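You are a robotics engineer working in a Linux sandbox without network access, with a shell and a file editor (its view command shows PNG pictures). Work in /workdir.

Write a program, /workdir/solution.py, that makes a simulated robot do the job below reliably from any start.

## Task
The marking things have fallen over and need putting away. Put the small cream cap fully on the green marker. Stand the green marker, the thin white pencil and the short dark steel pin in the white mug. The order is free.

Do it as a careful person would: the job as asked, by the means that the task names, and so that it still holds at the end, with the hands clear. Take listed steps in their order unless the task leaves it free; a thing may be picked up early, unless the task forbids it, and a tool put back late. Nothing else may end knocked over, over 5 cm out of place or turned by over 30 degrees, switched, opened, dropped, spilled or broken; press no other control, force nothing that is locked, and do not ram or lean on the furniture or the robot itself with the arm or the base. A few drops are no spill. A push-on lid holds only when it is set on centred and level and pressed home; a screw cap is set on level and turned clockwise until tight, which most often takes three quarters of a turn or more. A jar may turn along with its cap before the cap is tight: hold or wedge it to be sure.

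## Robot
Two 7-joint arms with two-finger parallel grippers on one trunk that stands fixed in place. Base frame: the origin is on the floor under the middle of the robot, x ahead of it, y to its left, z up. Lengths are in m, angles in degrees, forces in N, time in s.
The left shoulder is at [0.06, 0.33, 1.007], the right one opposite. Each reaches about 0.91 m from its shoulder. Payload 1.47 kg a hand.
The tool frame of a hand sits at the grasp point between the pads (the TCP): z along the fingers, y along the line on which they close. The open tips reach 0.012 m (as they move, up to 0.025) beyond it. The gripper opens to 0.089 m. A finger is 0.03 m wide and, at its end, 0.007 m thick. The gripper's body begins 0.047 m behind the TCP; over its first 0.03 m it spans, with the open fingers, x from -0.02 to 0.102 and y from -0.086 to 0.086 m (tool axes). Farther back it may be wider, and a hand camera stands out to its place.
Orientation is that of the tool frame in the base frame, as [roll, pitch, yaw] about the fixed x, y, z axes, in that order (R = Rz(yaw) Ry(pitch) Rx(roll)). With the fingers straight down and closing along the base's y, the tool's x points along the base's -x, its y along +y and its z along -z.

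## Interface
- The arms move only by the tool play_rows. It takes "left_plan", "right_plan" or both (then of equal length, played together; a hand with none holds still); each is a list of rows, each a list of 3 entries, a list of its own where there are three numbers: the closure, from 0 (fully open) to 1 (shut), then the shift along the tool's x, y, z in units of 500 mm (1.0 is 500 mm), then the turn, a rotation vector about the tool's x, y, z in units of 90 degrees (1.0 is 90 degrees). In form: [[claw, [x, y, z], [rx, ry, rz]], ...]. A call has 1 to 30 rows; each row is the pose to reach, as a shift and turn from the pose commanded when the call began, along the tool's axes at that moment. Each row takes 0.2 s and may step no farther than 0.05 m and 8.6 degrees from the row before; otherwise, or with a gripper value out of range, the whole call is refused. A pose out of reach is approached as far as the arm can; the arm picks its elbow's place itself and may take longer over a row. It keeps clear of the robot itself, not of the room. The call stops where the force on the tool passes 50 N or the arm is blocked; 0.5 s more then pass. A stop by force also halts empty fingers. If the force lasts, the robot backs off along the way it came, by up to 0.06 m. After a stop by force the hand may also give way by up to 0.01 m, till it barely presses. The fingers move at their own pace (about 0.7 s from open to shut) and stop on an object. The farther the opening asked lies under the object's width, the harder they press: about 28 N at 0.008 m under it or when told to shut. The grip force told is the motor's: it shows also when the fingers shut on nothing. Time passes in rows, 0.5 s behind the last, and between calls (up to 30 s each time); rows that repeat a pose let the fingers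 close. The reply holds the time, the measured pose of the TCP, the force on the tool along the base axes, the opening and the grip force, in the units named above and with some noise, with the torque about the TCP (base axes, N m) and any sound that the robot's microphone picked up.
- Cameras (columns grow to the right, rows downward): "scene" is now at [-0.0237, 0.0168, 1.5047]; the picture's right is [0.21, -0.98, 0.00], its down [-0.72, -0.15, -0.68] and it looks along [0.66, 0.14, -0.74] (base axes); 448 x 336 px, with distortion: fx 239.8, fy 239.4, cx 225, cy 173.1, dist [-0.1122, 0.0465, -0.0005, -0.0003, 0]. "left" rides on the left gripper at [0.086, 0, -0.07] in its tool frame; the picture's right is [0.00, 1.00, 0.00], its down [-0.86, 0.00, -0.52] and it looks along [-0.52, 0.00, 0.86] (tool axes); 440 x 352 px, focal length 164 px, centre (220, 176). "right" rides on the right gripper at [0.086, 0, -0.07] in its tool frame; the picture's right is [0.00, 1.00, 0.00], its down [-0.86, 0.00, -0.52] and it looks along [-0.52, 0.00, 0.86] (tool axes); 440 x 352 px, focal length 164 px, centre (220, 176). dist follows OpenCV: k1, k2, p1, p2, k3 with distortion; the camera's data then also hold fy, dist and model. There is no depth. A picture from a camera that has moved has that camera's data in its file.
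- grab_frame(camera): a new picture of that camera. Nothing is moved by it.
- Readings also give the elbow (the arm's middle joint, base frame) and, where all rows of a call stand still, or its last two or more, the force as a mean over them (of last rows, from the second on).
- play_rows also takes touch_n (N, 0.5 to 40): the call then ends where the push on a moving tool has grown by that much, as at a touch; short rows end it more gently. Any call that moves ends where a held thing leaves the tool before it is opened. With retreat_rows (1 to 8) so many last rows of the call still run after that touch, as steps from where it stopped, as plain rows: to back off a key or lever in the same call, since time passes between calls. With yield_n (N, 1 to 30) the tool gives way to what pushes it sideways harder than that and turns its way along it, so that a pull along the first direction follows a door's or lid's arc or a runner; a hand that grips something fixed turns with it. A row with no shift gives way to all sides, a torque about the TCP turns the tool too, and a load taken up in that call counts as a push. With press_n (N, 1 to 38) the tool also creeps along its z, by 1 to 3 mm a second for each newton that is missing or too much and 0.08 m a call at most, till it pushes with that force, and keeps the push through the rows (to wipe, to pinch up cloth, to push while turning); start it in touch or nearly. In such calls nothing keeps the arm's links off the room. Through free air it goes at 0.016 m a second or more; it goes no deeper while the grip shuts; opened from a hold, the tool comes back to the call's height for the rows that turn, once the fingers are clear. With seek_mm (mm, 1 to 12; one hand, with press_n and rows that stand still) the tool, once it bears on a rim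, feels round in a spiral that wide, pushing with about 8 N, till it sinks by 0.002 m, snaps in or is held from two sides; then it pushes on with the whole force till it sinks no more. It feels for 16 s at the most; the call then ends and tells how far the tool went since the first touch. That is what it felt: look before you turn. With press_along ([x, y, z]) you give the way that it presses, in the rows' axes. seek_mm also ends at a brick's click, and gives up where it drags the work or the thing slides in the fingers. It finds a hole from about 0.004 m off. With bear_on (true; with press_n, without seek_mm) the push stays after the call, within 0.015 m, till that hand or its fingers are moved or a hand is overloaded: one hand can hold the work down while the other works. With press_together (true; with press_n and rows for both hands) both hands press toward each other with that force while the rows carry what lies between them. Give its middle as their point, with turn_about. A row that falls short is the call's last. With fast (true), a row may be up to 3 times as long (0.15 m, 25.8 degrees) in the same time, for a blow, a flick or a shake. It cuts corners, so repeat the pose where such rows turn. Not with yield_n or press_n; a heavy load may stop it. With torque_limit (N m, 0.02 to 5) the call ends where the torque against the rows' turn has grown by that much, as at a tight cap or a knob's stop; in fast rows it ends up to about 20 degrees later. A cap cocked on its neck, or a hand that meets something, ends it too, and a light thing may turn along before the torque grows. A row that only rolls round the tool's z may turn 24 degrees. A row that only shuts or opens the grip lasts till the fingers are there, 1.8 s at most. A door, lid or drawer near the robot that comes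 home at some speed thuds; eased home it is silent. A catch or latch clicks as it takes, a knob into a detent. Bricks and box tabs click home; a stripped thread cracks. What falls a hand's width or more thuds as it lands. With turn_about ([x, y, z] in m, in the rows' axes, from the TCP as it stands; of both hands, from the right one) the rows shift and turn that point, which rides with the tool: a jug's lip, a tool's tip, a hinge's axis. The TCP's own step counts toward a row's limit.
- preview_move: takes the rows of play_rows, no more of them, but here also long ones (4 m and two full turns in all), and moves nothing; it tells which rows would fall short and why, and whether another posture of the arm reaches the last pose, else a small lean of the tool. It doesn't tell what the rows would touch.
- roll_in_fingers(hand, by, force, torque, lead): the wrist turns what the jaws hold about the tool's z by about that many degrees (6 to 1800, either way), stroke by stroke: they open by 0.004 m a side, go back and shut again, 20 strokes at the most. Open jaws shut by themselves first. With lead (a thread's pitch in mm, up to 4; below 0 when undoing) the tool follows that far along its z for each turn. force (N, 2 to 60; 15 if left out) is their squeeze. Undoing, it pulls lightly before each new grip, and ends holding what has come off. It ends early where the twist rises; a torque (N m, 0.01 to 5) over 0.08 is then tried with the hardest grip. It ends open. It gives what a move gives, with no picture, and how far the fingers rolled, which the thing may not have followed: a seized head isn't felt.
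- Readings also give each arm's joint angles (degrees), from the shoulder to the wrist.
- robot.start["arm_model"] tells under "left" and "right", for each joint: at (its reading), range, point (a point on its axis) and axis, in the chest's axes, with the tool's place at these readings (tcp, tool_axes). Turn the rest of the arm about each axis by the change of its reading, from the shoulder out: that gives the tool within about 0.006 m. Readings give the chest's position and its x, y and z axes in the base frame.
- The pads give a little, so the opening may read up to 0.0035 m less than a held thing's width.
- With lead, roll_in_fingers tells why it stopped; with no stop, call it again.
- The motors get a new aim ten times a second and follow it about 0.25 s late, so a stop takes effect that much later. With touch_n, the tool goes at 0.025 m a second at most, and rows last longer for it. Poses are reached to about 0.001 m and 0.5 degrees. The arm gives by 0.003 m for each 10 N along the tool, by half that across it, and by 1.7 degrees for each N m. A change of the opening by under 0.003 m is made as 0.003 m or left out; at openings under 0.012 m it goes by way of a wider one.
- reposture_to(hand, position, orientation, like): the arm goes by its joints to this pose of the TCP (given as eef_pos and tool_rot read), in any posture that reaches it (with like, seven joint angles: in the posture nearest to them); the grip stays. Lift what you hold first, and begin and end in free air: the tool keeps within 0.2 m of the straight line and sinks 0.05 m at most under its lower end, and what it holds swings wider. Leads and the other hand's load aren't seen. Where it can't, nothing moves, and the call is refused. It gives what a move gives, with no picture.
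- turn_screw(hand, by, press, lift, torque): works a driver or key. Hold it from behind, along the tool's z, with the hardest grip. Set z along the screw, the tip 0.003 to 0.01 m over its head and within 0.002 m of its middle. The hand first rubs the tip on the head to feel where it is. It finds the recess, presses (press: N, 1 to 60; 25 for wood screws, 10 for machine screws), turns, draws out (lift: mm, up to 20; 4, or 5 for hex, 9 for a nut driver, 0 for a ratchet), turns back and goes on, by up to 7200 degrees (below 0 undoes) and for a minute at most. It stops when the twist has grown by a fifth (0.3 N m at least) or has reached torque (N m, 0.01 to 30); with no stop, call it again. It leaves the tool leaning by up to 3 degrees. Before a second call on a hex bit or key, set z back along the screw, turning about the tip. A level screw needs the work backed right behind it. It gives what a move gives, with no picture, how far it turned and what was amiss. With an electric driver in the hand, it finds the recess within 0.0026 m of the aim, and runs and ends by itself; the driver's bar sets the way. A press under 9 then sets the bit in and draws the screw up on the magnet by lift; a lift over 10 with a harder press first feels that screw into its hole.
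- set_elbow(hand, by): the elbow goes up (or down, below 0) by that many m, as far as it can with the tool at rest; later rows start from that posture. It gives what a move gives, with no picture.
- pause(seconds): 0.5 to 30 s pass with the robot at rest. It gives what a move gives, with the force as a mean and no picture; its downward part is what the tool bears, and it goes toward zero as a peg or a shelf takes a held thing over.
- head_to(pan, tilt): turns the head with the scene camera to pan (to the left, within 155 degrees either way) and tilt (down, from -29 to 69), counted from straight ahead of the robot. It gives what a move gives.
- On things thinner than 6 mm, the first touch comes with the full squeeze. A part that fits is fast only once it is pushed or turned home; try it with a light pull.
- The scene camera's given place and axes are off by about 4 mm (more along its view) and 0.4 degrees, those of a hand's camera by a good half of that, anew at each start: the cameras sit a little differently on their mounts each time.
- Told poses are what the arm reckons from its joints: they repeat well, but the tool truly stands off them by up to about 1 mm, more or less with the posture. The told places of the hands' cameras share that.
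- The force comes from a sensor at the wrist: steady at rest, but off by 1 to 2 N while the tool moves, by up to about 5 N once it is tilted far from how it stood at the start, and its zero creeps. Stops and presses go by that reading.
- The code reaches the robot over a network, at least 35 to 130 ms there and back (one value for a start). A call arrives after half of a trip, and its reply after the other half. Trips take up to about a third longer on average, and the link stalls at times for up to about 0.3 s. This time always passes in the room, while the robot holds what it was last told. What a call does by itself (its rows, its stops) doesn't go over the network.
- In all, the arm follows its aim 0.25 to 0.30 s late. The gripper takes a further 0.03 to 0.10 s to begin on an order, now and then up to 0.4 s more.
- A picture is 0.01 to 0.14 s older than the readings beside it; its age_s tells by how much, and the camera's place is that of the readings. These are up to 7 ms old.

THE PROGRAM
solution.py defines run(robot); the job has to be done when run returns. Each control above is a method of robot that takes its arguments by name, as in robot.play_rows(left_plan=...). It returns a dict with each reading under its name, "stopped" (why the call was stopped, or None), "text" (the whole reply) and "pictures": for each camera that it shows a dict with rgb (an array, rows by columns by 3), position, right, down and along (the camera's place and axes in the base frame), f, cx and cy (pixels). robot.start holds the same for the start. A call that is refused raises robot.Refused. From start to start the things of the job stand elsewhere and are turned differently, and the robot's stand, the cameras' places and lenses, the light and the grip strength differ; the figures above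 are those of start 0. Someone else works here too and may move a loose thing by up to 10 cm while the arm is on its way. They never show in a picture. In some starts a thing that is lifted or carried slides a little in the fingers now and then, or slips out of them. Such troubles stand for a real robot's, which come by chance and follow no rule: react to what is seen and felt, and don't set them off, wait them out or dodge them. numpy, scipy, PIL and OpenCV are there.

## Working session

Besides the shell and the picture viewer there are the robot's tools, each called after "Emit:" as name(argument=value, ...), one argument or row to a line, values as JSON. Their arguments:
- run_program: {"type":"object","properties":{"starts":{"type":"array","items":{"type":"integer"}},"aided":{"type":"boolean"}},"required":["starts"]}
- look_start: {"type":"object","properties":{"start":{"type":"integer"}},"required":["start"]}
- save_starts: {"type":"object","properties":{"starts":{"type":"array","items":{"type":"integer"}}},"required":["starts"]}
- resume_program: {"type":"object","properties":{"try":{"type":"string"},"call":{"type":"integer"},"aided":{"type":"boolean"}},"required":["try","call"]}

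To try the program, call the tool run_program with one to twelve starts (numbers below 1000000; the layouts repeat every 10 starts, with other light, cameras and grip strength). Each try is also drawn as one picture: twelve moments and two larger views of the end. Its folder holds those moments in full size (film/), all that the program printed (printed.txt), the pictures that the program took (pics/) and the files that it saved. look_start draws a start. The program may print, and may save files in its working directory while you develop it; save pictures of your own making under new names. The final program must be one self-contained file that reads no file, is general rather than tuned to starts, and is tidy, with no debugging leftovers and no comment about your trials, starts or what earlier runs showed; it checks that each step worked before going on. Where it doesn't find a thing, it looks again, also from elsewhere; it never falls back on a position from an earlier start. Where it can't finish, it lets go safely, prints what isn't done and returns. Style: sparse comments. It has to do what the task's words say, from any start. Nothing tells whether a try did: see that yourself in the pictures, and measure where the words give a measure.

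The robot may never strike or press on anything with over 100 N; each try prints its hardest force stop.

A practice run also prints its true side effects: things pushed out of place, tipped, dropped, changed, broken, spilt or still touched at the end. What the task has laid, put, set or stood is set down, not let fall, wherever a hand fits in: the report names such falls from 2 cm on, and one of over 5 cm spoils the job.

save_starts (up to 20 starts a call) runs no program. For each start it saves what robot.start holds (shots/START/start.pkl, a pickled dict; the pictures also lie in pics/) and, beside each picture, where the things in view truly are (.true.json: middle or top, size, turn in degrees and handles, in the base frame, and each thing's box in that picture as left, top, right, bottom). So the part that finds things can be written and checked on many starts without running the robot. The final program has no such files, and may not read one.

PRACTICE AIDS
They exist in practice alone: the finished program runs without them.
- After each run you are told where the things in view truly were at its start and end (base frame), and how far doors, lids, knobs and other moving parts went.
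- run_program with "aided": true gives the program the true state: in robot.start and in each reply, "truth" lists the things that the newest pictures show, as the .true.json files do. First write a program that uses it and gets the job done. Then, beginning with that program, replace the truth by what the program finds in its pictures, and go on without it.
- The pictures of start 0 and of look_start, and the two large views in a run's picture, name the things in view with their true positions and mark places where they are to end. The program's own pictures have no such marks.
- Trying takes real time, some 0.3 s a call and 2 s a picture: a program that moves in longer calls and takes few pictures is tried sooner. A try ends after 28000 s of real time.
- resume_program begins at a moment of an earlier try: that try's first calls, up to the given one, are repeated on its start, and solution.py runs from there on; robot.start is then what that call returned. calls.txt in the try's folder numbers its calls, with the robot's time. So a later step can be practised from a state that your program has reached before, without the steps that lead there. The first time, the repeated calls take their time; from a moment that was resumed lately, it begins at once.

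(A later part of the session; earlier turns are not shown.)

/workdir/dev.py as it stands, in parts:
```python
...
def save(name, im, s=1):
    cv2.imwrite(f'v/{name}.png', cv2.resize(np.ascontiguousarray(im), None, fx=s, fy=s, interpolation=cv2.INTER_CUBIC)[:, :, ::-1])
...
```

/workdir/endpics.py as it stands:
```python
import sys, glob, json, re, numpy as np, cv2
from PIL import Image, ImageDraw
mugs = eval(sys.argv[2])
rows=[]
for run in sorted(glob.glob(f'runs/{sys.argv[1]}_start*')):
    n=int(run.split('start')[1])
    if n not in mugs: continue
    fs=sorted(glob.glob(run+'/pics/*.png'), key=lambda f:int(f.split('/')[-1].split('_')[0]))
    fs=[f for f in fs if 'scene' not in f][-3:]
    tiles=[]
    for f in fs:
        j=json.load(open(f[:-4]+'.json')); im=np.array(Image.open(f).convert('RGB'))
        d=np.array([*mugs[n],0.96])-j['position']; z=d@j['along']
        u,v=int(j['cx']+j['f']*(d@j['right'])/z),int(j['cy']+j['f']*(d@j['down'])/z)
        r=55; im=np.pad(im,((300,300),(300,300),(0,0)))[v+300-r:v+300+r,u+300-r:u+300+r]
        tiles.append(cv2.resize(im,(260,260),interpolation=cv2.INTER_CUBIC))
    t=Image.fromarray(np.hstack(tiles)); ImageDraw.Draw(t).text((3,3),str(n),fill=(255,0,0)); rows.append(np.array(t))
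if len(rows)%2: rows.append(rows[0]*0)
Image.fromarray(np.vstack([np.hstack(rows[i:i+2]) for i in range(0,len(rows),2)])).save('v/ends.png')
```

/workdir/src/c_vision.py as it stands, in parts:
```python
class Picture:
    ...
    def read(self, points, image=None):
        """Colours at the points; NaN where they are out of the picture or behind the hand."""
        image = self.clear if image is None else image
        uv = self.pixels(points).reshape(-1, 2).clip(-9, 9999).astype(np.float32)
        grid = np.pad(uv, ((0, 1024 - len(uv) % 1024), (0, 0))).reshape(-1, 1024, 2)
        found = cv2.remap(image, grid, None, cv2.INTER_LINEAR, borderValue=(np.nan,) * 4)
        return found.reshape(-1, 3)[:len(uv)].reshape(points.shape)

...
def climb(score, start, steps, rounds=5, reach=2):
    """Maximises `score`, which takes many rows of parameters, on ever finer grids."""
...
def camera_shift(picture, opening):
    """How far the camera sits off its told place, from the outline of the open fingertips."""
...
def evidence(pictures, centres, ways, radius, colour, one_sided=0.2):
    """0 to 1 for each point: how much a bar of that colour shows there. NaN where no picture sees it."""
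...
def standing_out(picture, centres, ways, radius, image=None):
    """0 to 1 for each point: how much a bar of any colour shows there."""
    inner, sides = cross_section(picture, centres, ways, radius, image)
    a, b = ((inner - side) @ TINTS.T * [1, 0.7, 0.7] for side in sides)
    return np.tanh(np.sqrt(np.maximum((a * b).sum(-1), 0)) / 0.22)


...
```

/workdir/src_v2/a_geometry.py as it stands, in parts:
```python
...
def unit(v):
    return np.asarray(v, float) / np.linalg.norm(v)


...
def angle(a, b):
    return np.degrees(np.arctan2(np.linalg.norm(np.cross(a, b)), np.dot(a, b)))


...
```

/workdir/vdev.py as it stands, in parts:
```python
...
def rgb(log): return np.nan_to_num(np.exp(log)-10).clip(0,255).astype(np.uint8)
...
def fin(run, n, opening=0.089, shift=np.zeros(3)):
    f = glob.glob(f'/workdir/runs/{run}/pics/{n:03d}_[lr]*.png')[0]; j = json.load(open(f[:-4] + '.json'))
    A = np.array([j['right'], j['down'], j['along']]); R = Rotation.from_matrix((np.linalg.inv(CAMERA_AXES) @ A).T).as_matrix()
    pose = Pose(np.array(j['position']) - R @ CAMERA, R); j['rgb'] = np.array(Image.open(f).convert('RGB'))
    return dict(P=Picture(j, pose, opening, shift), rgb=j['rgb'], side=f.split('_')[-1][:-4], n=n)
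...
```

View /workdir/v/ends.png

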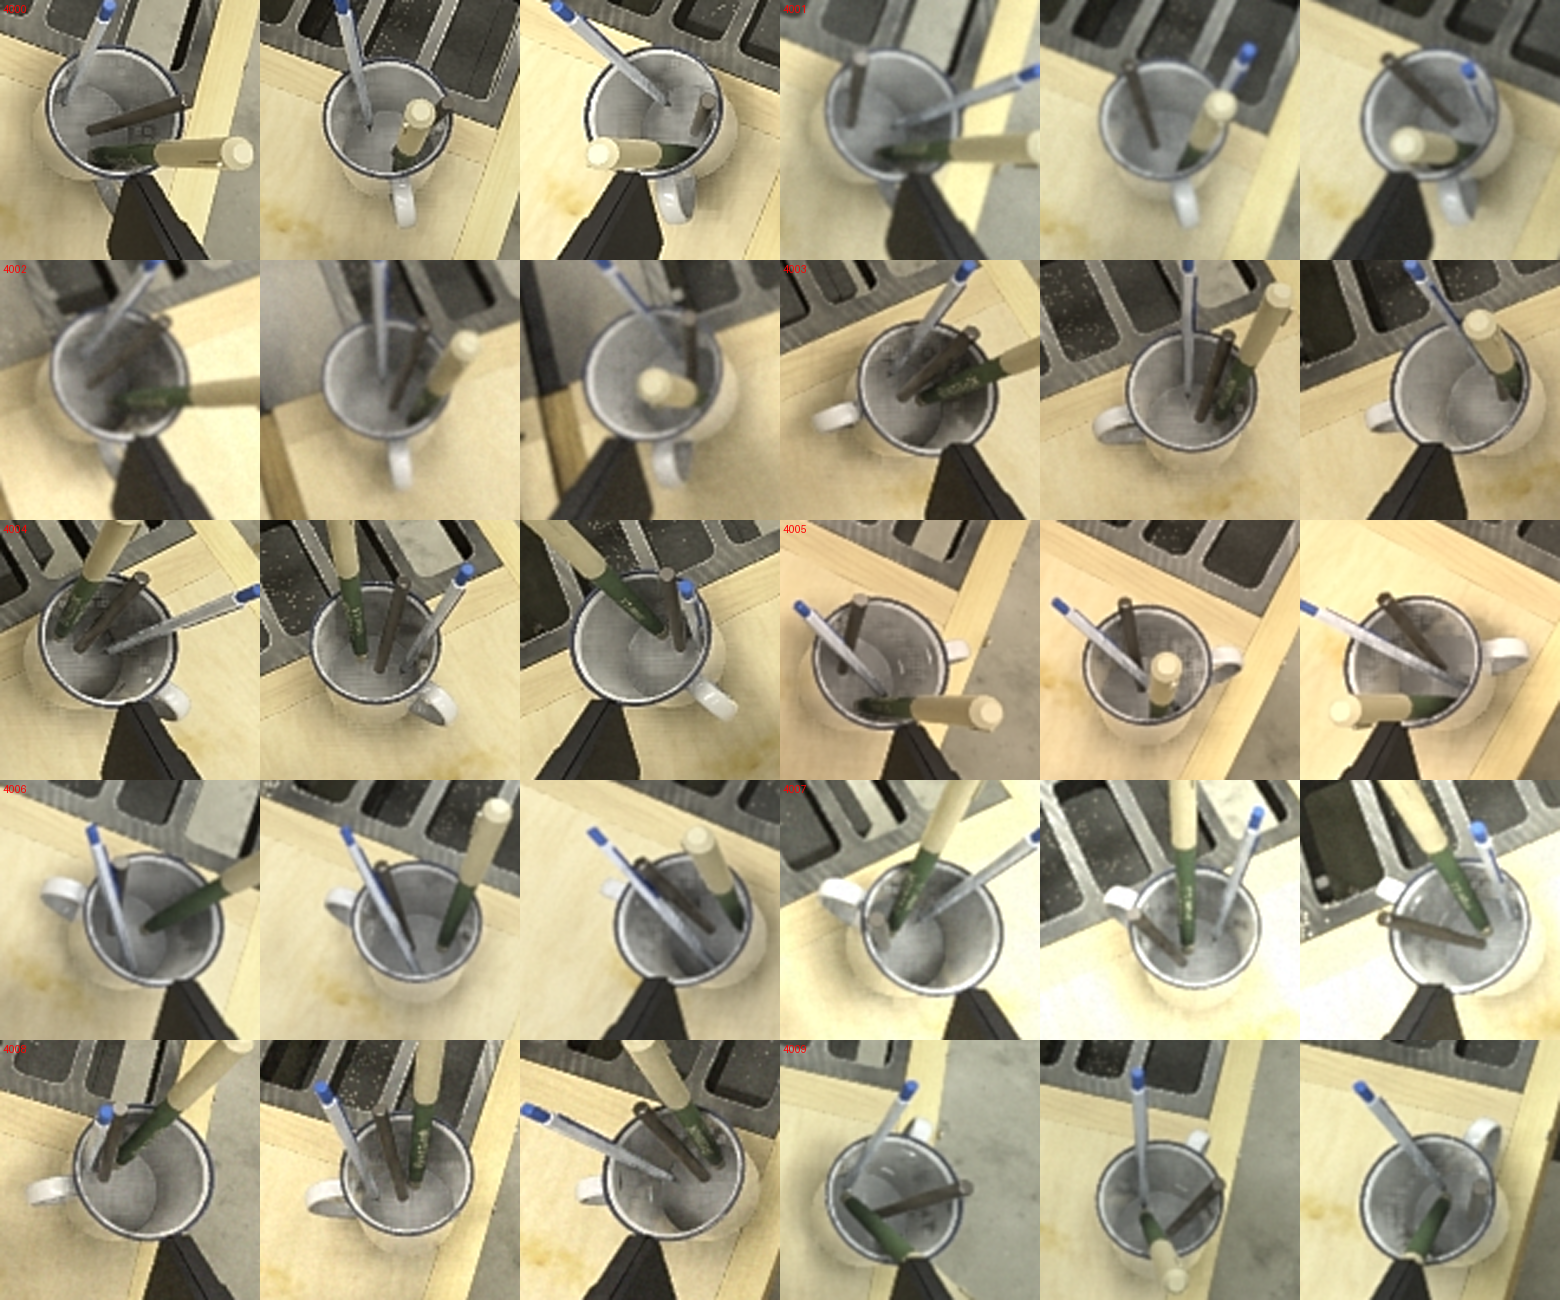

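View /workdir/runs/055_start4007/film.png

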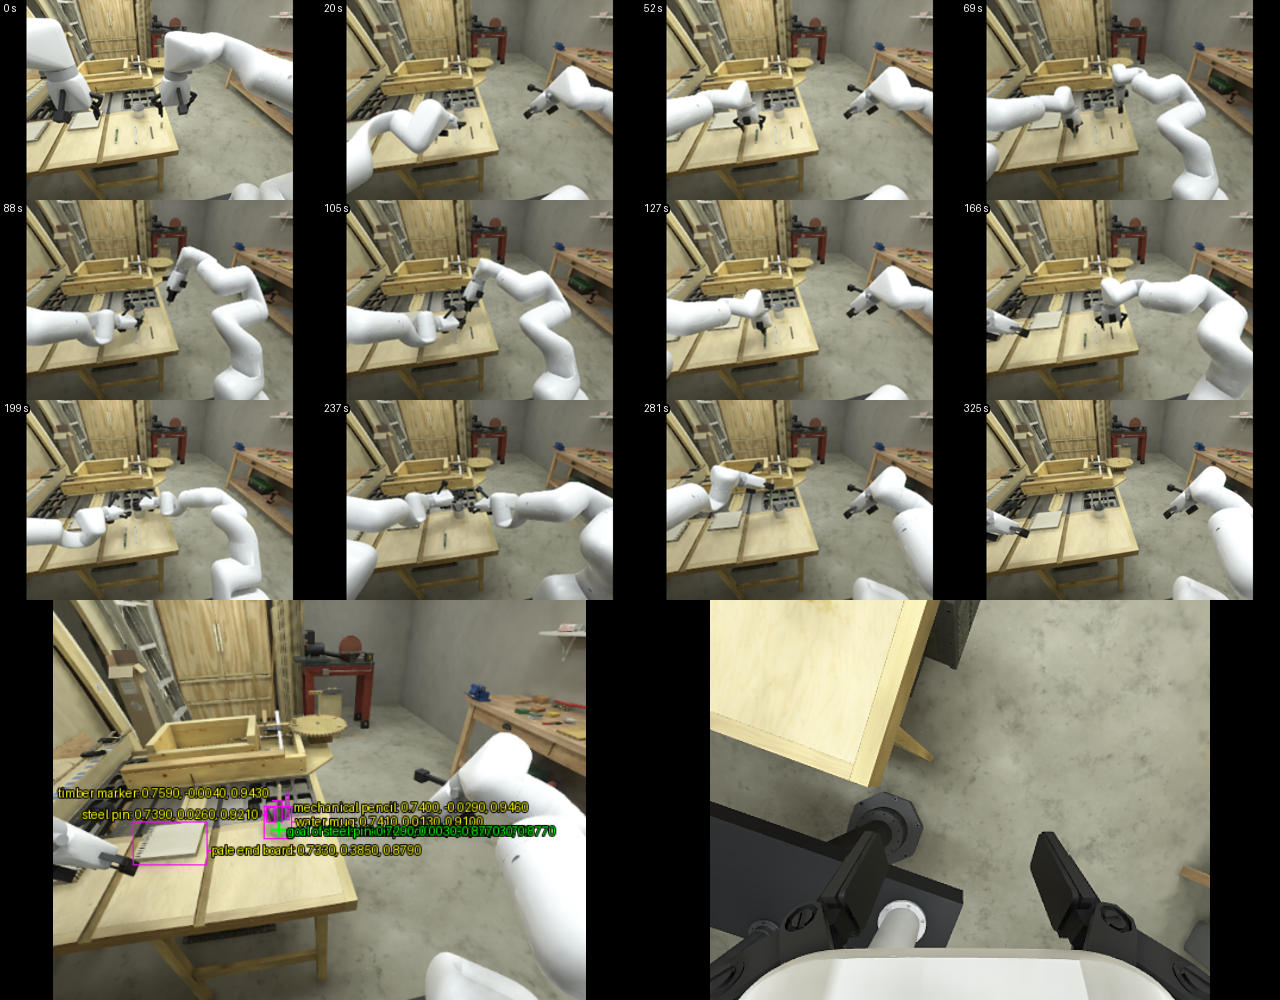

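Emit:
run_program(
  starts=[4110,4111,4112,4113,4114,4115,4116,4117,4118,4119],
)

```text
start 4110: the program ran to its end; ended at 319 s after 199 calls; force stops 0; side effects: none; picture: runs/056_start4110/film.png
truly, at the start (base frame, m): timber marker middle [0.521, 0.159, 0.876], turned -90.0 degrees; water mug middle [0.679, -0.086, 0.91], turned -148.0 degrees; mechanical pencil middle [0.493, 0.039, 0.874], turned -90.0 degrees; steel pin middle [0.497, -0.06, 0.875], turned -90.0 degrees; marker cap middle [0.53, -0.131, 0.897], turned -90.0 degrees
truly, at the end (base frame, m): timber marker middle [0.665, -0.091, 0.945], turned -140.0 degrees; water mug middle [0.679, -0.084, 0.91], turned -148.0 degrees; mechanical pencil middle [0.701, -0.044, 0.946], turned -37.0 degrees; steel pin middle [0.703, -0.098, 0.921], turned 42.0 degrees; pale end board middle [0.683, 0.385, 0.879], turned -128.0 degrees; marker cap middle [0.657, -0.095, 1.01], turned -153.0 degrees

start 4111: the program ran to its end; ended at 302 s after 187 calls; force stops 0; side effects: none; picture: runs/056_start4111/film.png
truly, at the start (base frame, m): timber marker middle [0.571, 0.209, 0.876], turned -90.0 degrees; water mug middle [0.734, -0.041, 0.91], turned -142.0 degrees; mechanical pencil middle [0.543, 0.089, 0.874], turned -90.0 degrees; steel pin middle [0.548, -0.01, 0.875], turned -90.0 degrees; marker cap middle [0.58, -0.081, 0.897], turned -90.0 degrees
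truly, at the end (base frame, m): timber marker middle [0.732, -0.062, 0.945], turned -144.0 degrees; water mug middle [0.734, -0.044, 0.91], turned -142.0 degrees; mechanical pencil middle [0.761, -0.066, 0.947], turned -145.0 degrees; steel pin middle [0.758, -0.015, 0.921], turned -46.0 degrees; pale end board middle [0.733, 0.435, 0.879], turned -128.0 degrees; marker cap middle [0.726, -0.069, 1.01], turned -155.0 degrees

start 4112: the program ran to its end; ended at 325 s after 202 calls; force stops 0; side effects: none; picture: runs/056_start4112/film.png
truly, at the start (base frame, m): timber marker middle [0.521, 0.109, 0.876], turned -90.0 degrees; water mug middle [0.691, 0.088, 0.91], turned 169.0 degrees; mechanical pencil middle [0.493, -0.011, 0.874], turned -90.0 degrees; steel pin middle [0.498, -0.11, 0.875], turned -90.0 degrees; marker cap middle [0.53, -0.181, 0.897], turned -90.0 degrees
truly, at the end (base frame, m): timber marker middle [0.707, 0.07, 0.931], turned -141.0 degrees; water mug middle [0.695, 0.088, 0.91], turned 167.0 degrees; mechanical pencil middle [0.741, 0.076, 0.947], turned -139.0 degrees; steel pin middle [0.721, 0.063, 0.921], turned -165.0 degrees; pale end board middle [0.683, 0.335, 0.879], turned -128.0 degrees
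the pencil has moved; looking again

start 4113: the program ran to its end; ended at 373 s after 216 calls; force stops 0; side effects: none; picture: runs/056_start4113/film.png
truly, at the start (base frame, m): timber marker middle [0.571, 0.209, 0.876], turned -90.0 degrees; water mug middle [0.723, 0.044, 0.91], turned 83.0 degrees; mechanical pencil middle [0.543, 0.089, 0.874], turned -90.0 degrees; steel pin middle [0.547, -0.01, 0.875], turned -90.0 degrees; marker cap middle [0.58, -0.081, 0.897], turned -90.0 degrees
truly, at the end (base frame, m): timber marker middle [0.749, 0.019, 0.945], turned -133.0 degrees; water mug middle [0.721, 0.042, 0.91], turned 84.0 degrees; mechanical pencil middle [0.701, -0.002, 0.946], turned -158.0 degrees; steel pin middle [0.731, 0.006, 0.921], turned -99.0 degrees; pale end board middle [0.733, 0.435, 0.879], turned -128.0 degrees
the pin has moved; looking again

start 4114: the program ran to its end; ended at 332 s after 198 calls; force stops 0; side effects: none; picture: runs/056_start4114/film.png
truly, at the start (base frame, m): timber marker middle [0.521, 0.159, 0.876], turned -90.0 degrees; water mug middle [0.687, -0.006, 0.91], turned -157.0 degrees; mechanical pencil middle [0.493, 0.039, 0.874], turned -90.0 degrees; steel pin middle [0.497, -0.06, 0.875], turned -90.0 degrees; marker cap middle [0.53, -0.131, 0.897], turned -90.0 degrees
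truly, at the end (base frame, m): timber marker middle [0.687, -0.03, 0.945], turned -139.0 degrees; water mug middle [0.688, -0.01, 0.91], turned -157.0 degrees; mechanical pencil middle [0.721, -0.032, 0.946], turned -145.0 degrees; steel pin middle [0.712, 0.019, 0.921], turned -46.0 degrees; pale end board middle [0.683, 0.385, 0.879], turned -128.0 degrees; marker cap middle [0.681, -0.037, 1.01], turned -155.0 degrees
the pencil has moved; looking again

start 4115: the program ran to its end; ended at 292 s after 178 calls; force stops 0; side effects: none; picture: runs/056_start4115/film.png
truly, at the start (base frame, m): timber marker middle [0.471, 0.209, 0.876], turned -90.0 degrees; water mug middle [0.587, -0.067, 0.91], turned -50.0 degrees; mechanical pencil middle [0.443, 0.089, 0.874], turned -90.0 degrees; steel pin middle [0.447, -0.01, 0.875], turned -90.0 degrees; marker cap middle [0.48, -0.081, 0.897], turned -90.0 degrees
truly, at the end (base frame, m): timber marker middle [0.607, -0.062, 0.945], turned 173.0 degrees; water mug middle [0.587, -0.068, 0.91], turned -50.0 degrees; mechanical pencil middle [0.586, -0.09, 0.946], turned -156.0 degrees; steel pin middle [0.589, -0.035, 0.921], turned 164.0 degrees; pale end board middle [0.633, 0.435, 0.879], turned -128.0 degrees; marker cap middle [0.614, -0.062, 1.01], turned -125.0 degrees

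start 4116: the program ran to its end; ended at 345 s after 201 calls; force stops 0; side effects: none; picture: runs/056_start4116/film.png
truly, at the start (base frame, m): timber marker middle [0.521, 0.159, 0.876], turned -90.0 degrees; water mug middle [0.659, -0.048, 0.91], turned 91.0 degrees; mechanical pencil middle [0.493, 0.039, 0.874], turned -90.0 degrees; steel pin middle [0.497, -0.06, 0.875], turned -90.0 degrees; marker cap middle [0.53, -0.131, 0.897], turned -90.0 degrees
truly, at the end (base frame, m): timber marker middle [0.625, -0.059, 0.945], turned -156.0 degrees; water mug middle [0.655, -0.043, 0.91], turned 93.0 degrees; mechanical pencil middle [0.665, -0.027, 0.946], turned -37.0 degrees; steel pin middle [0.667, -0.081, 0.921], turned 43.0 degrees; pale end board middle [0.683, 0.385, 0.879], turned -128.0 degrees; marker cap middle [0.618, -0.061, 1.01], turned -129.0 degrees
the pin slipped out of the left hand; looking again

start 4117: the program ran to its end; ended at 315 s after 189 calls; force stops 0; side effects: none; picture: runs/056_start4117/film.png
truly, at the start (base frame, m): timber marker middle [0.571, 0.159, 0.876], turned -90.0 degrees; water mug middle [0.741, 0.015, 0.91], turned 37.0 degrees; mechanical pencil middle [0.543, 0.039, 0.874], turned -90.0 degrees; steel pin middle [0.547, -0.06, 0.875], turned -90.0 degrees; marker cap middle [0.58, -0.131, 0.897], turned -90.0 degrees
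truly, at the end (base frame, m): timber marker middle [0.758, -0.007, 0.945], turned -137.0 degrees; water mug middle [0.741, 0.012, 0.91], turned 39.0 degrees; mechanical pencil middle [0.736, -0.03, 0.946], turned -162.0 degrees; steel pin middle [0.74, 0.024, 0.921], turned -41.0 degrees; pale end board middle [0.733, 0.385, 0.879], turned -128.0 degrees

start 4118: the program ran to its end; ended at 342 s after 193 calls; force stops 0; side effects: none; picture: runs/056_start4118/film.png
truly, at the start (base frame, m): timber marker middle [0.521, 0.159, 0.876], turned -90.0 degrees; water mug middle [0.684, -0.114, 0.91], turned 117.0 degrees; mechanical pencil middle [0.493, 0.039, 0.874], turned -90.0 degrees; steel pin middle [0.497, -0.06, 0.875], turned -90.0 degrees; marker cap middle [0.53, -0.131, 0.897], turned -90.0 degrees
truly, at the end (base frame, m): timber marker middle [0.666, -0.101, 0.945], turned -15.0 degrees; water mug middle [0.681, -0.109, 0.91], turned 113.0 degrees; mechanical pencil middle [0.681, -0.091, 0.946], turned -35.0 degrees; steel pin middle [0.705, -0.108, 0.92], turned -59.0 degrees; pale end board middle [0.683, 0.385, 0.879], turned -128.0 degrees; marker cap middle [0.66, -0.095, 1.01], turned -27.0 degrees
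the pencil has moved; looking again

start 4119: the program ran to its end; ended at 287 s after 174 calls; force stops 0; side effects: none; picture: runs/056_start4119/film.png
truly, at the start (base frame, m): timber marker middle [0.521, 0.109, 0.876], turned -90.0 degrees; water mug middle [0.641, -0.198, 0.91], turned -14.0 degrees; mechanical pencil middle [0.493, -0.011, 0.874], turned -90.0 degrees; steel pin middle [0.497, -0.11, 0.875], turned -90.0 degrees; marker cap middle [0.53, -0.181, 0.897], turned -90.0 degrees
truly, at the end (base frame, m): timber marker middle [0.608, -0.185, 0.933], turned -72.0 degrees; water mug middle [0.641, -0.195, 0.91], turned -14.0 degrees; mechanical pencil middle [0.634, -0.202, 0.928], turned 107.0 degrees; steel pin middle [0.634, -0.214, 0.921], turned 31.0 degrees; marker cap middle [0.572, -0.204, 0.985], turned -3.0 degrees; pale end board middle [0.683, 0.335, 0.879], turned -128.0 degrees
```

```bash
cd /workdir && python endpics.py 056 "{4110:(.679,-.084),4111:(.734,-.044),4112:(.695,.088),4113:(.721,.042),4114:(.688,-.01),4115:(.587,-.068),4116:(.655,-.043),4117:(.741,.012),4118:(.681,-.109),4119:(.641,-.195)}"; head -c 600 runs/056_start4110/calls.txt; echo; for r in runs/05[56]_start*; do echo "$r $(grep -c -i snap $r/calls.txt) $(grep -c -i thud $r/calls.txt)"; done
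```

```text
1 7.4 s play_rows
2 8.7 s play_rows
3 15.4 s play_rows
4 16.7 s play_rows
5 18.6 s play_rows
6 18.7 s grab_frame
7 20.2 s play_rows
8 20.3 s grab_frame
9 21.7 s play_rows
10 21.8 s grab_frame
11 24.3 s play_rows
12 26.1 s play_rows
13 26.3 s grab_frame
14 28.0 s play_rows
15 28.1 s grab_frame
16 29.5 s play_rows
17 29.6 s grab_frame
18 31.9 s play_rows
19 57.2 s play_rows
20 57.3 s grab_frame
21 59.7 s play_rows
22 61.0 s play_rows
23 61.9 s play_rows
24 62.8 s play_rows
25 62.9 s grab_frame
26 64.6 s play_rows
27 66.7 s play_rows
28 67.6 s play_rows
29 67.7 s grab_frame
30 69.2 s play_rows
31
runs/055_start4000 0 0
runs/055_start4001 0 0
runs/055_start4002 0 0
runs/055_start4003 0 0
runs/055_start4004 0 0
runs/055_start4005 0 0
runs/055_start4006 0 0
runs/055_start4007 0 0
runs/055_start4008 0 0
runs/055_start4009 0 0
runs/056_start4110 0 0
runs/056_start4111 0 0
runs/056_start4112 0 0
runs/056_start4113 0 0
runs/056_start4114 0 0
runs/056_start4115 0 0
runs/056_start4116 0 0
runs/056_start4117 0 0
runs/056_start4118 0 0
runs/056_start4119 0 0
```

View /workdir/v/ends.png

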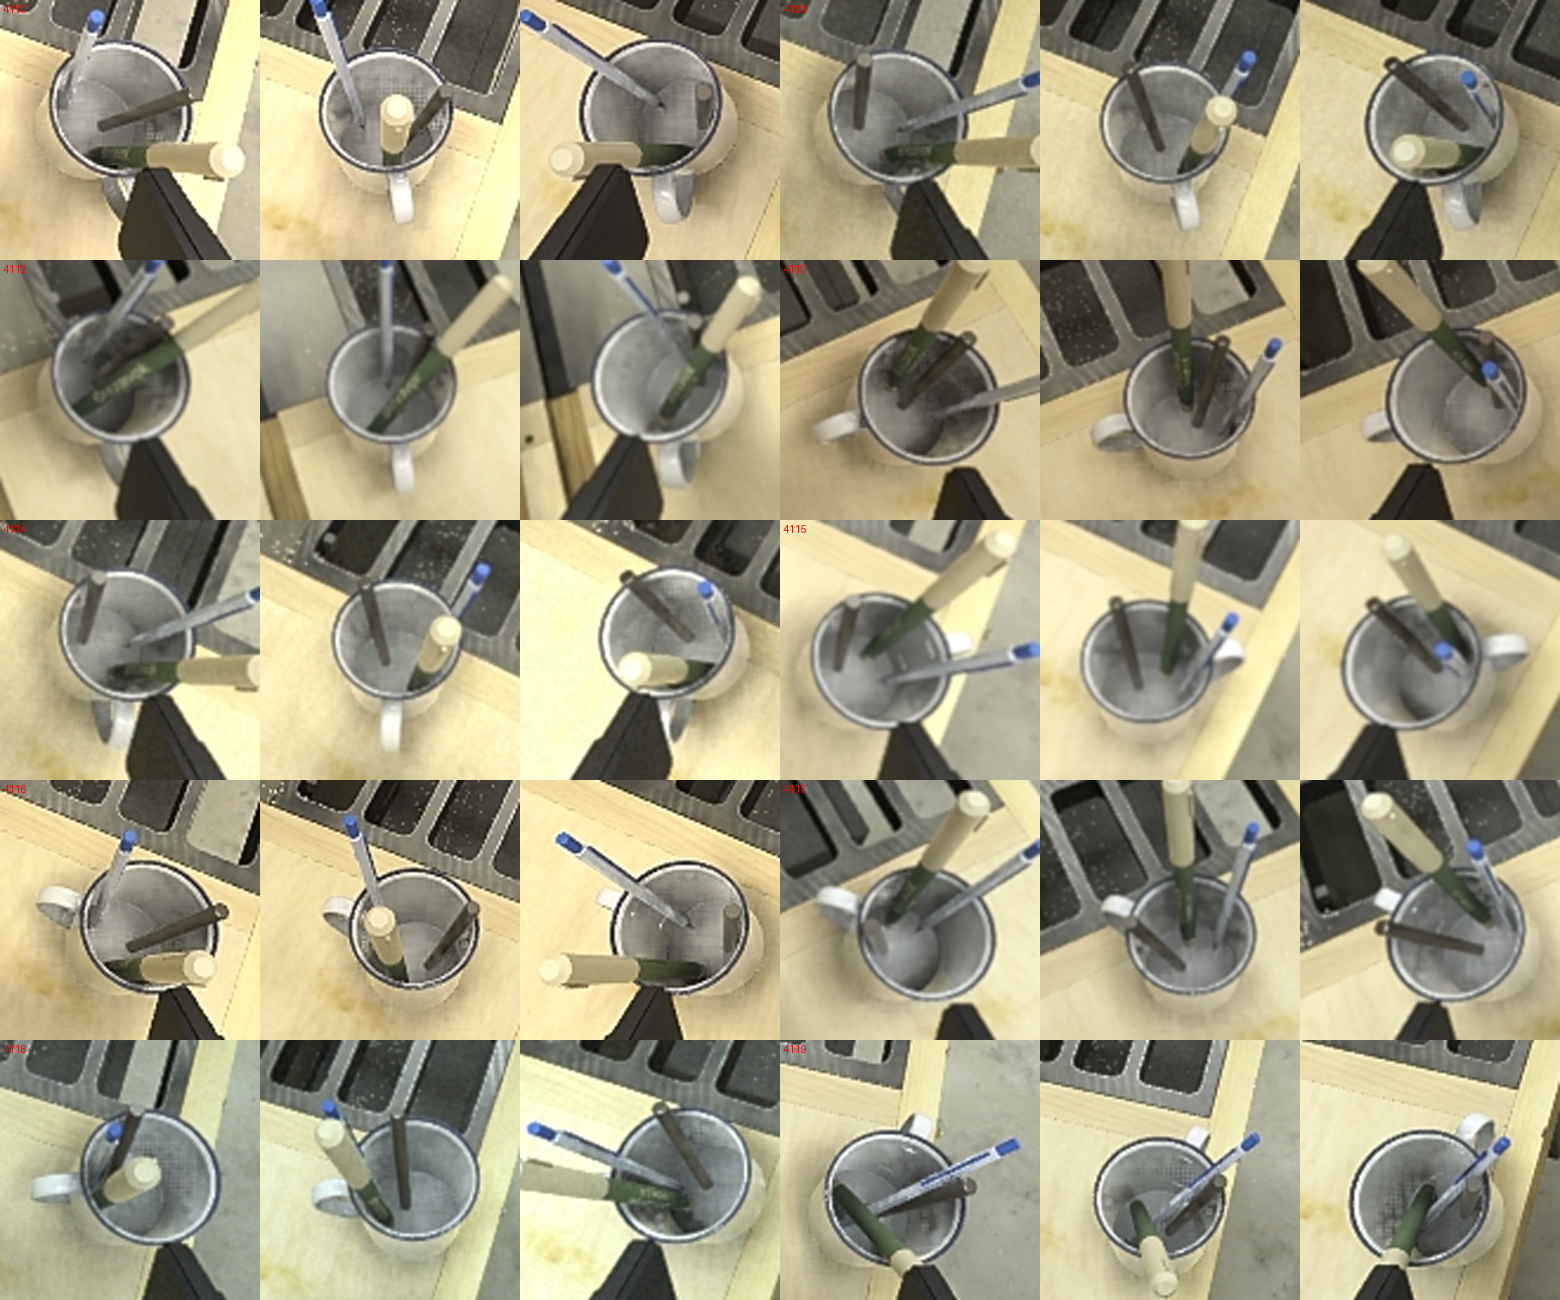

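```bash
cd /workdir && cat vdev.py; ls runs/056_start4112/pics | tail -40 | tr '\n' ' '; cat runs/056_start4112/pics/$(ls runs/056_start4112/pics | grep json | tail -1)
```

```text
import pickle, glob
exec(open('/workdir/src/a_geometry.py').read()); exec(open('/workdir/src/c_vision.py').read())
from dev import save, tile
def pose_of(st, side): return Pose(np.array(st[side+'_eef_pos']), Rotation.from_euler('xyz', st[side+'_tool_rot'], degrees=True).as_matrix())
def load(f, shift=None):
    d = pickle.load(open(f,'rb')); side=d['side']
    if shift is None: shift = d['shift'] if 'shift' in d else cal(f.rsplit('/',1)[0])[side]
    if 'pic' not in d: d['pic'] = dict(rgb=d['rgb'], f=d['f'], cx=d['centre'][0]+0.5, cy=d['centre'][1]+0.5)
    d['P'] = Picture(d['pic'], pose_of(d['state'], side), d['state'][side+'_opening'], shift); d['opening']=d['state'][side+'_opening']
    d['rgb'] = np.asarray(d['pic']['rgb'])
    return d
_c={}
def cal(run):
    if run not in _c:
        _c[run]={}
        for f in sorted(glob.glob(run+'/p*_survey.pkl'))[:2]:
            d=load(f,np.zeros(3)); _c[run][d['side']]=camera_shift(d['P'],d['opening'])
    return _c[run]
NAMES = {"pin": "steel pin", "pencil": "mechanical pencil", "marker": "timber marker", "cap": "marker cap", "capped marker": "timber marker"}
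def true_rod(T, kind):
    t = T[NAMES[kind]]
    up = toward(t['yaw'] + 90) if t['tilt'] > 45 else Z
    L = LENGTH['marker' if kind == 'capped marker' else kind]
    return Rod(kind, np.array(t['centre']) - up * L / 2, up)
def true_mug(T):
    t=T['water mug']; return flat(t['centre']) - 0.016 * toward(t['yaw']) + 0.87 * Z
def rgb(log): return np.nan_to_num(np.exp(log)-10).clip(0,255).astype(np.uint8)
def one(run, n): return load(glob.glob(f'/workdir/runs/{run}/p{n:03d}_*.pkl')[0])
def crop(d, point, r=60, k=3):
    u,v = d['P'].pixels(np.asarray(point,float)).round().astype(int)
    im = np.pad(d['rgb'], ((400,400),(400,400),(0,0)))[v+400-r:v+400+r, u+400-r:u+400+r]
    return cv2.resize(im, None, fx=k, fy=k, interpolation=cv2.INTER_CUBIC)
import json
from PIL import Image
def fin(run, n, opening=0.089, shift=np.zeros(3)):
    f = glob.glob(f'/workdir/runs/{run}/pics/{n:03d}_[lr]*.png')[0]; j = json.load(open(f[:-4] + '.json'))
    A = np.array([j['right'], j['down'], j['along']]); R = Rotation.from_matrix((np.linalg.inv(CAMERA_AXES) @ A).T).as_matrix()
    pose = Pose(np.array(j['position']) - R @ CAMERA, R); j['rgb'] = np.array(Image.open(f).convert('RGB'))
    return dict(P=Picture(j, pose, opening, shift), rgb=j['rgb'], side=f.split('_')[-1][:-4], n=n)
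def fins(run, ns, cal, opening=0.089):
    sh = {}
    for n in cal:
        d = fin(run, n); sh[d['side']] = camera_shift(d['P'], 0.089)
    return [fin(run, n, opening, sh[fin(run, n)['side']]) for n in ns]
def sheet(ds, name, cols=3, k=1):
    ims = []
    for d in ds:
        im = cv2.resize(d['rgb'], None, fx=k, fy=k, interpolation=cv2.INTER_CUBIC); cv2.putText(im, f"{d.get('n', '')} {d['side']}", (4, 14), 0, 0.5, (255, 0, 0), 1); ims.append(im)
    while len(ims) % cols: ims.append(ims[0] * 0)
    Image.fromarray(np.vstack([np.hstack(ims[i:i + cols]) for i in range(0, len(ims), cols)])).save(f'/workdir/v/{name}.png')
153_right.json 153_right.png 155_right.json 155_right.png 160_left.json 160_left.png 165_left.json 165_left.png 169_left.json 169_left.png 176_right.json 176_right.png 178_right.json 178_right.png 189_right.json 189_right.png 190_left.json 190_left.png 194_left.json 194_left.png 198_left.json 198_left.png 202_left.json 202_left.png 209_right.json 209_right.png 211_right.json 211_right.png 213_right.json 213_right.png 223_right.json 223_right.png 224_left.json 224_left.png 229_left.json 229_left.png 231_left.json 231_left.png 233_left.json 233_left.png {"position": [0.6256, 0.013, 1.1907], "right": [-0.3574, -0.934, -0.0002], "down": [-0.9075, 0.3473, -0.2364], "along": [0.2208, -0.0844, -0.9716], "f": 164.2, "cx": 220.0, "cy": 176.0, "age_s": 0.032}
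```

```bash
cd /workdir && cat > capm.py <<'E'
import sys
from vdev import *
data = eval(sys.argv[1]); rows=[]
for run,(c,mug) in data.items():
    fs=sorted(glob.glob(f'runs/{run}/pics/*_[lr]*.png')); ns=[int(f.split('/')[-1][:3]) for f in fs]
    ds=[fin(run,n) for n in ns[-3:]]; sh=np.median([camera_shift(d['P'],0.089) for d in ds],0)
    ds=[fin(run,n,0.089,sh) for n in ns[-3:]]; P=[d['P'] for d in ds]; c=np.array(c)
    def sc(rows):
        ups=np.c_[rows,np.ones(len(rows))]; ups/=np.linalg.norm(ups,axis=1,keepdims=True); ups=ups[:,None]
        g=np.nansum([np.nan_to_num(evidence([p],c+np.linspace(-0.03,0.034,12)[:,None]*ups,ups,0.0065,(0.25,-0.35,0.45),0.35)).mean(1) for p in P],0)
        k=np.nansum([np.nan_to_num(standing_out(p,c+np.linspace(0.042,0.075,8)[:,None]*ups,ups,0.007)).mean(1) for p in P],0)
        return g+0.6*k
    G=np.array(list(product(np.arange(-1,1,0.03),repeat=2))); b,_=climb(sc,G[np.argmax(sc(G))],[0.015,0.015]); up=unit([*b,1])
    tiles=[]
    for p in P:
        ac=unit(np.cross(up,c+0.07*up-p.eye)); s=np.arange(0.01,0.125,0.00025); w=np.arange(-0.016,0.016,0.00025)
        im=rgb(p.read(c+s[None,:,None]*up+w[:,None,None]*ac,p.whole)).copy()
        for m in (0.0385,0.0935):
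            x=int((m-0.01)/0.00025); im[:30,x]=(255,0,0); im[-30:,x]=(255,0,0)
        tiles.append(im)
    t=np.hstack(tiles); cv2.putText(t,f'{run[-4:]} lean {angle(up,Z):.0f}',(3,14),0,0.5,(255,0,0),1); rows.append(t)
Image.fromarray(np.vstack(rows)).save('v/capm.png')
E
python capm.py "{'055_start4003':((.713,-.003,.945),0),'055_start4004':((.733,.002,.945),0),'055_start4007':((.759,-.004,.943),0),'056_start4112':((.707,.07,.931),0),'056_start4113':((.749,.019,.945),0),'056_start4117':((.758,-.007,.945),0),'056_start4115':((.607,-.062,.945),0),'055_start4008':((.722,-.125,.945),0)}"
```

```text
(no output)
```

View /workdir/v/capm.png

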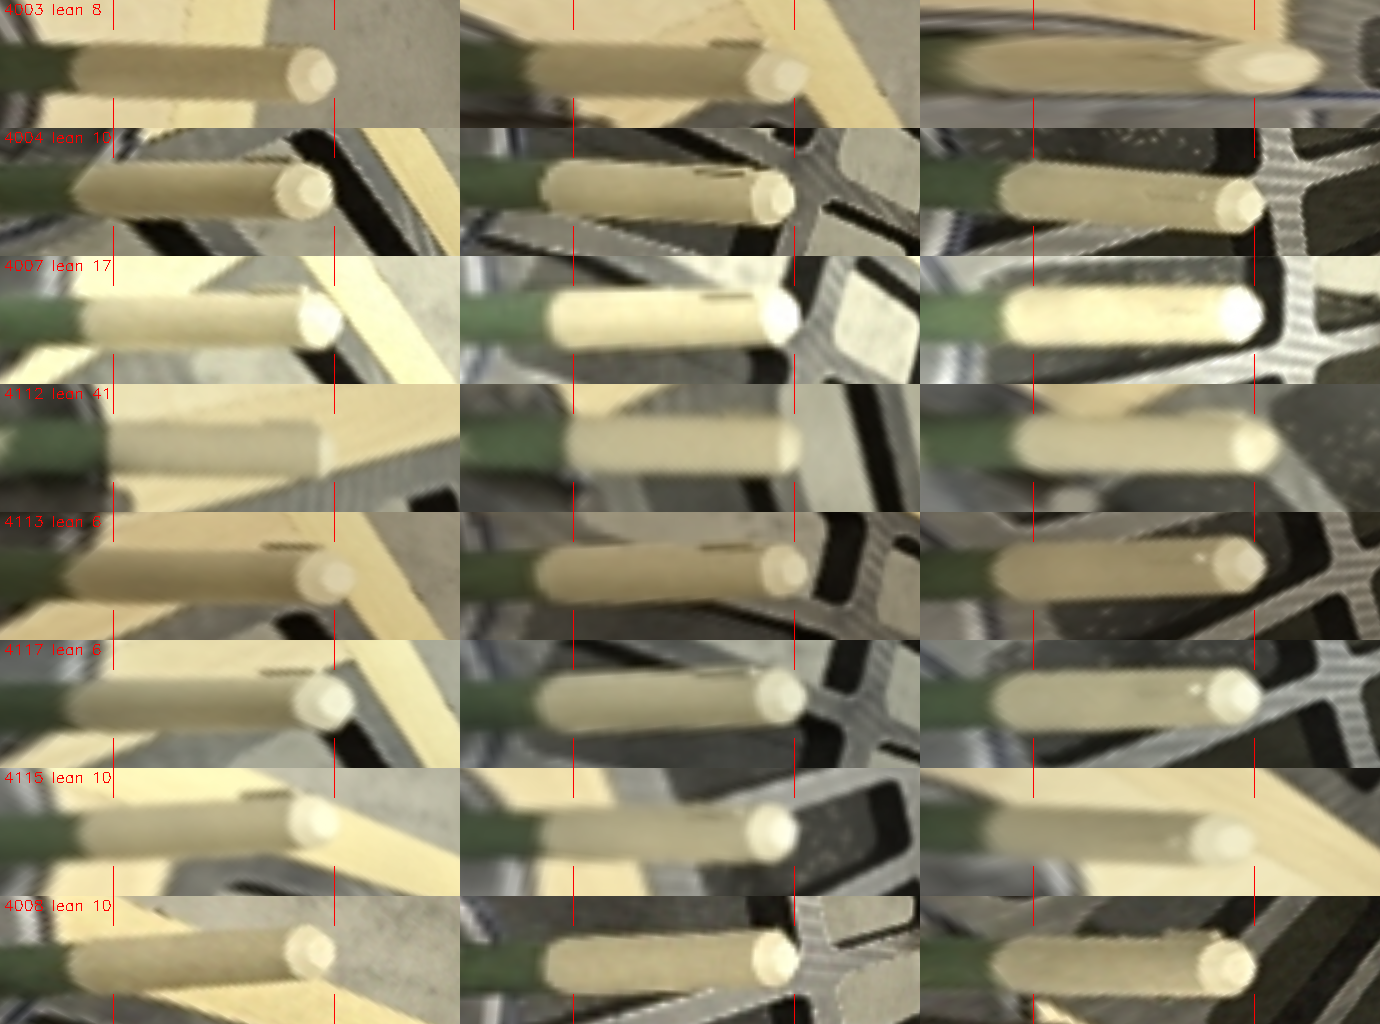

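```bash
cd /workdir && cp solution.py v2_final.py; for r in runs/05[12]_start* runs/04[0-9]_start*; do [ -f $r/log.txt ] && grep END $r/log.txt | grep -qE "'(pencil|marker)': \((2[5-9]|[34][0-9])" && echo "$r $(grep END $r/log.txt | cut -c1-170)"; done; ls runs | cut -d_ -f1 | sort | uniq -c | tail -22
```

```text
runs/051_start247 [209] END {'marker': (41, 0.872), 'mug': (0, 0.87), 'pencil': (42, 0.87), 'pin': (19, 0.874), 'cap': (41, 0.953)} low 1.059 cpu 34 time 337.8
runs/051_start249 [196] END {'marker': (39, 0.873), 'mug': (0, 0.87), 'pencil': (39, 0.871), 'pin': (162, 0.874), 'cap': (39, 0.956)} low 1.0959 cpu 28 time 308.1
runs/052_start251 [319] END {'marker': (40, 0.872), 'mug': (0, 0.87), 'pencil': (41, 0.871), 'pin': (162, 0.873), 'cap': (40, 0.954)} low 1.1161 cpu 114 time 542.1
runs/052_start257 [215] END {'marker': (7, 0.874), 'mug': (0, 0.87), 'pencil': (27, 0.871), 'pin': (19, 0.874), 'cap': (7, 0.981), 'plate': (0, 0.857)} low 1.1891 cpu 50 time 349.6
runs/040_start52 [199] END {'marker': (7, 0.874), 'mug': (0, 0.87), 'pencil': (44, 0.871), 'pin': (20, 0.874), 'cap': (7, 0.981), 'plate': (0, 0.857)} low 1.1609 cpu 40 time 324.9
runs/040_start66 [230] END {'marker': (6, 0.874), 'mug': (0, 0.87), 'pencil': (41, 0.871), 'pin': (146, 0.873), 'cap': (6, 0.982)} low 1.1129 cpu 53 time 400.3
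runs/040_start67 [227] END {'marker': (41, 0.872), 'mug': (0, 0.87), 'pencil': (41, 0.872), 'pin': (17, 0.874), 'cap': (42, 0.953), 'plate': (0, 0.857)} low 1.177 cpu 48 time 371.8
runs/040_start69 [311] END {'marker': (31, 0.873), 'mug': (0, 0.87), 'pencil': (43, 0.871), 'pin': (163, 0.874), 'cap': (31, 0.964)} low 1.1118 cpu 82 time 563.5
runs/045_start3030 [254] END {'marker': (41, 0.872), 'mug': (0, 0.87), 'pencil': (7, 0.873), 'pin': (19, 0.874), 'cap': (41, 0.952)} low 1.1239 cpu 56 time 421.0
      1 035
      8 036
     12 037
      4 038
      6 039
     10 040
     12 041
     10 042
     12 043
     12 044
      1 045
      1 046
      1 047
      1 048
     10 049
     10 050
     10 051
     10 052
     10 053
     10 054
     10 055
     10 056
```

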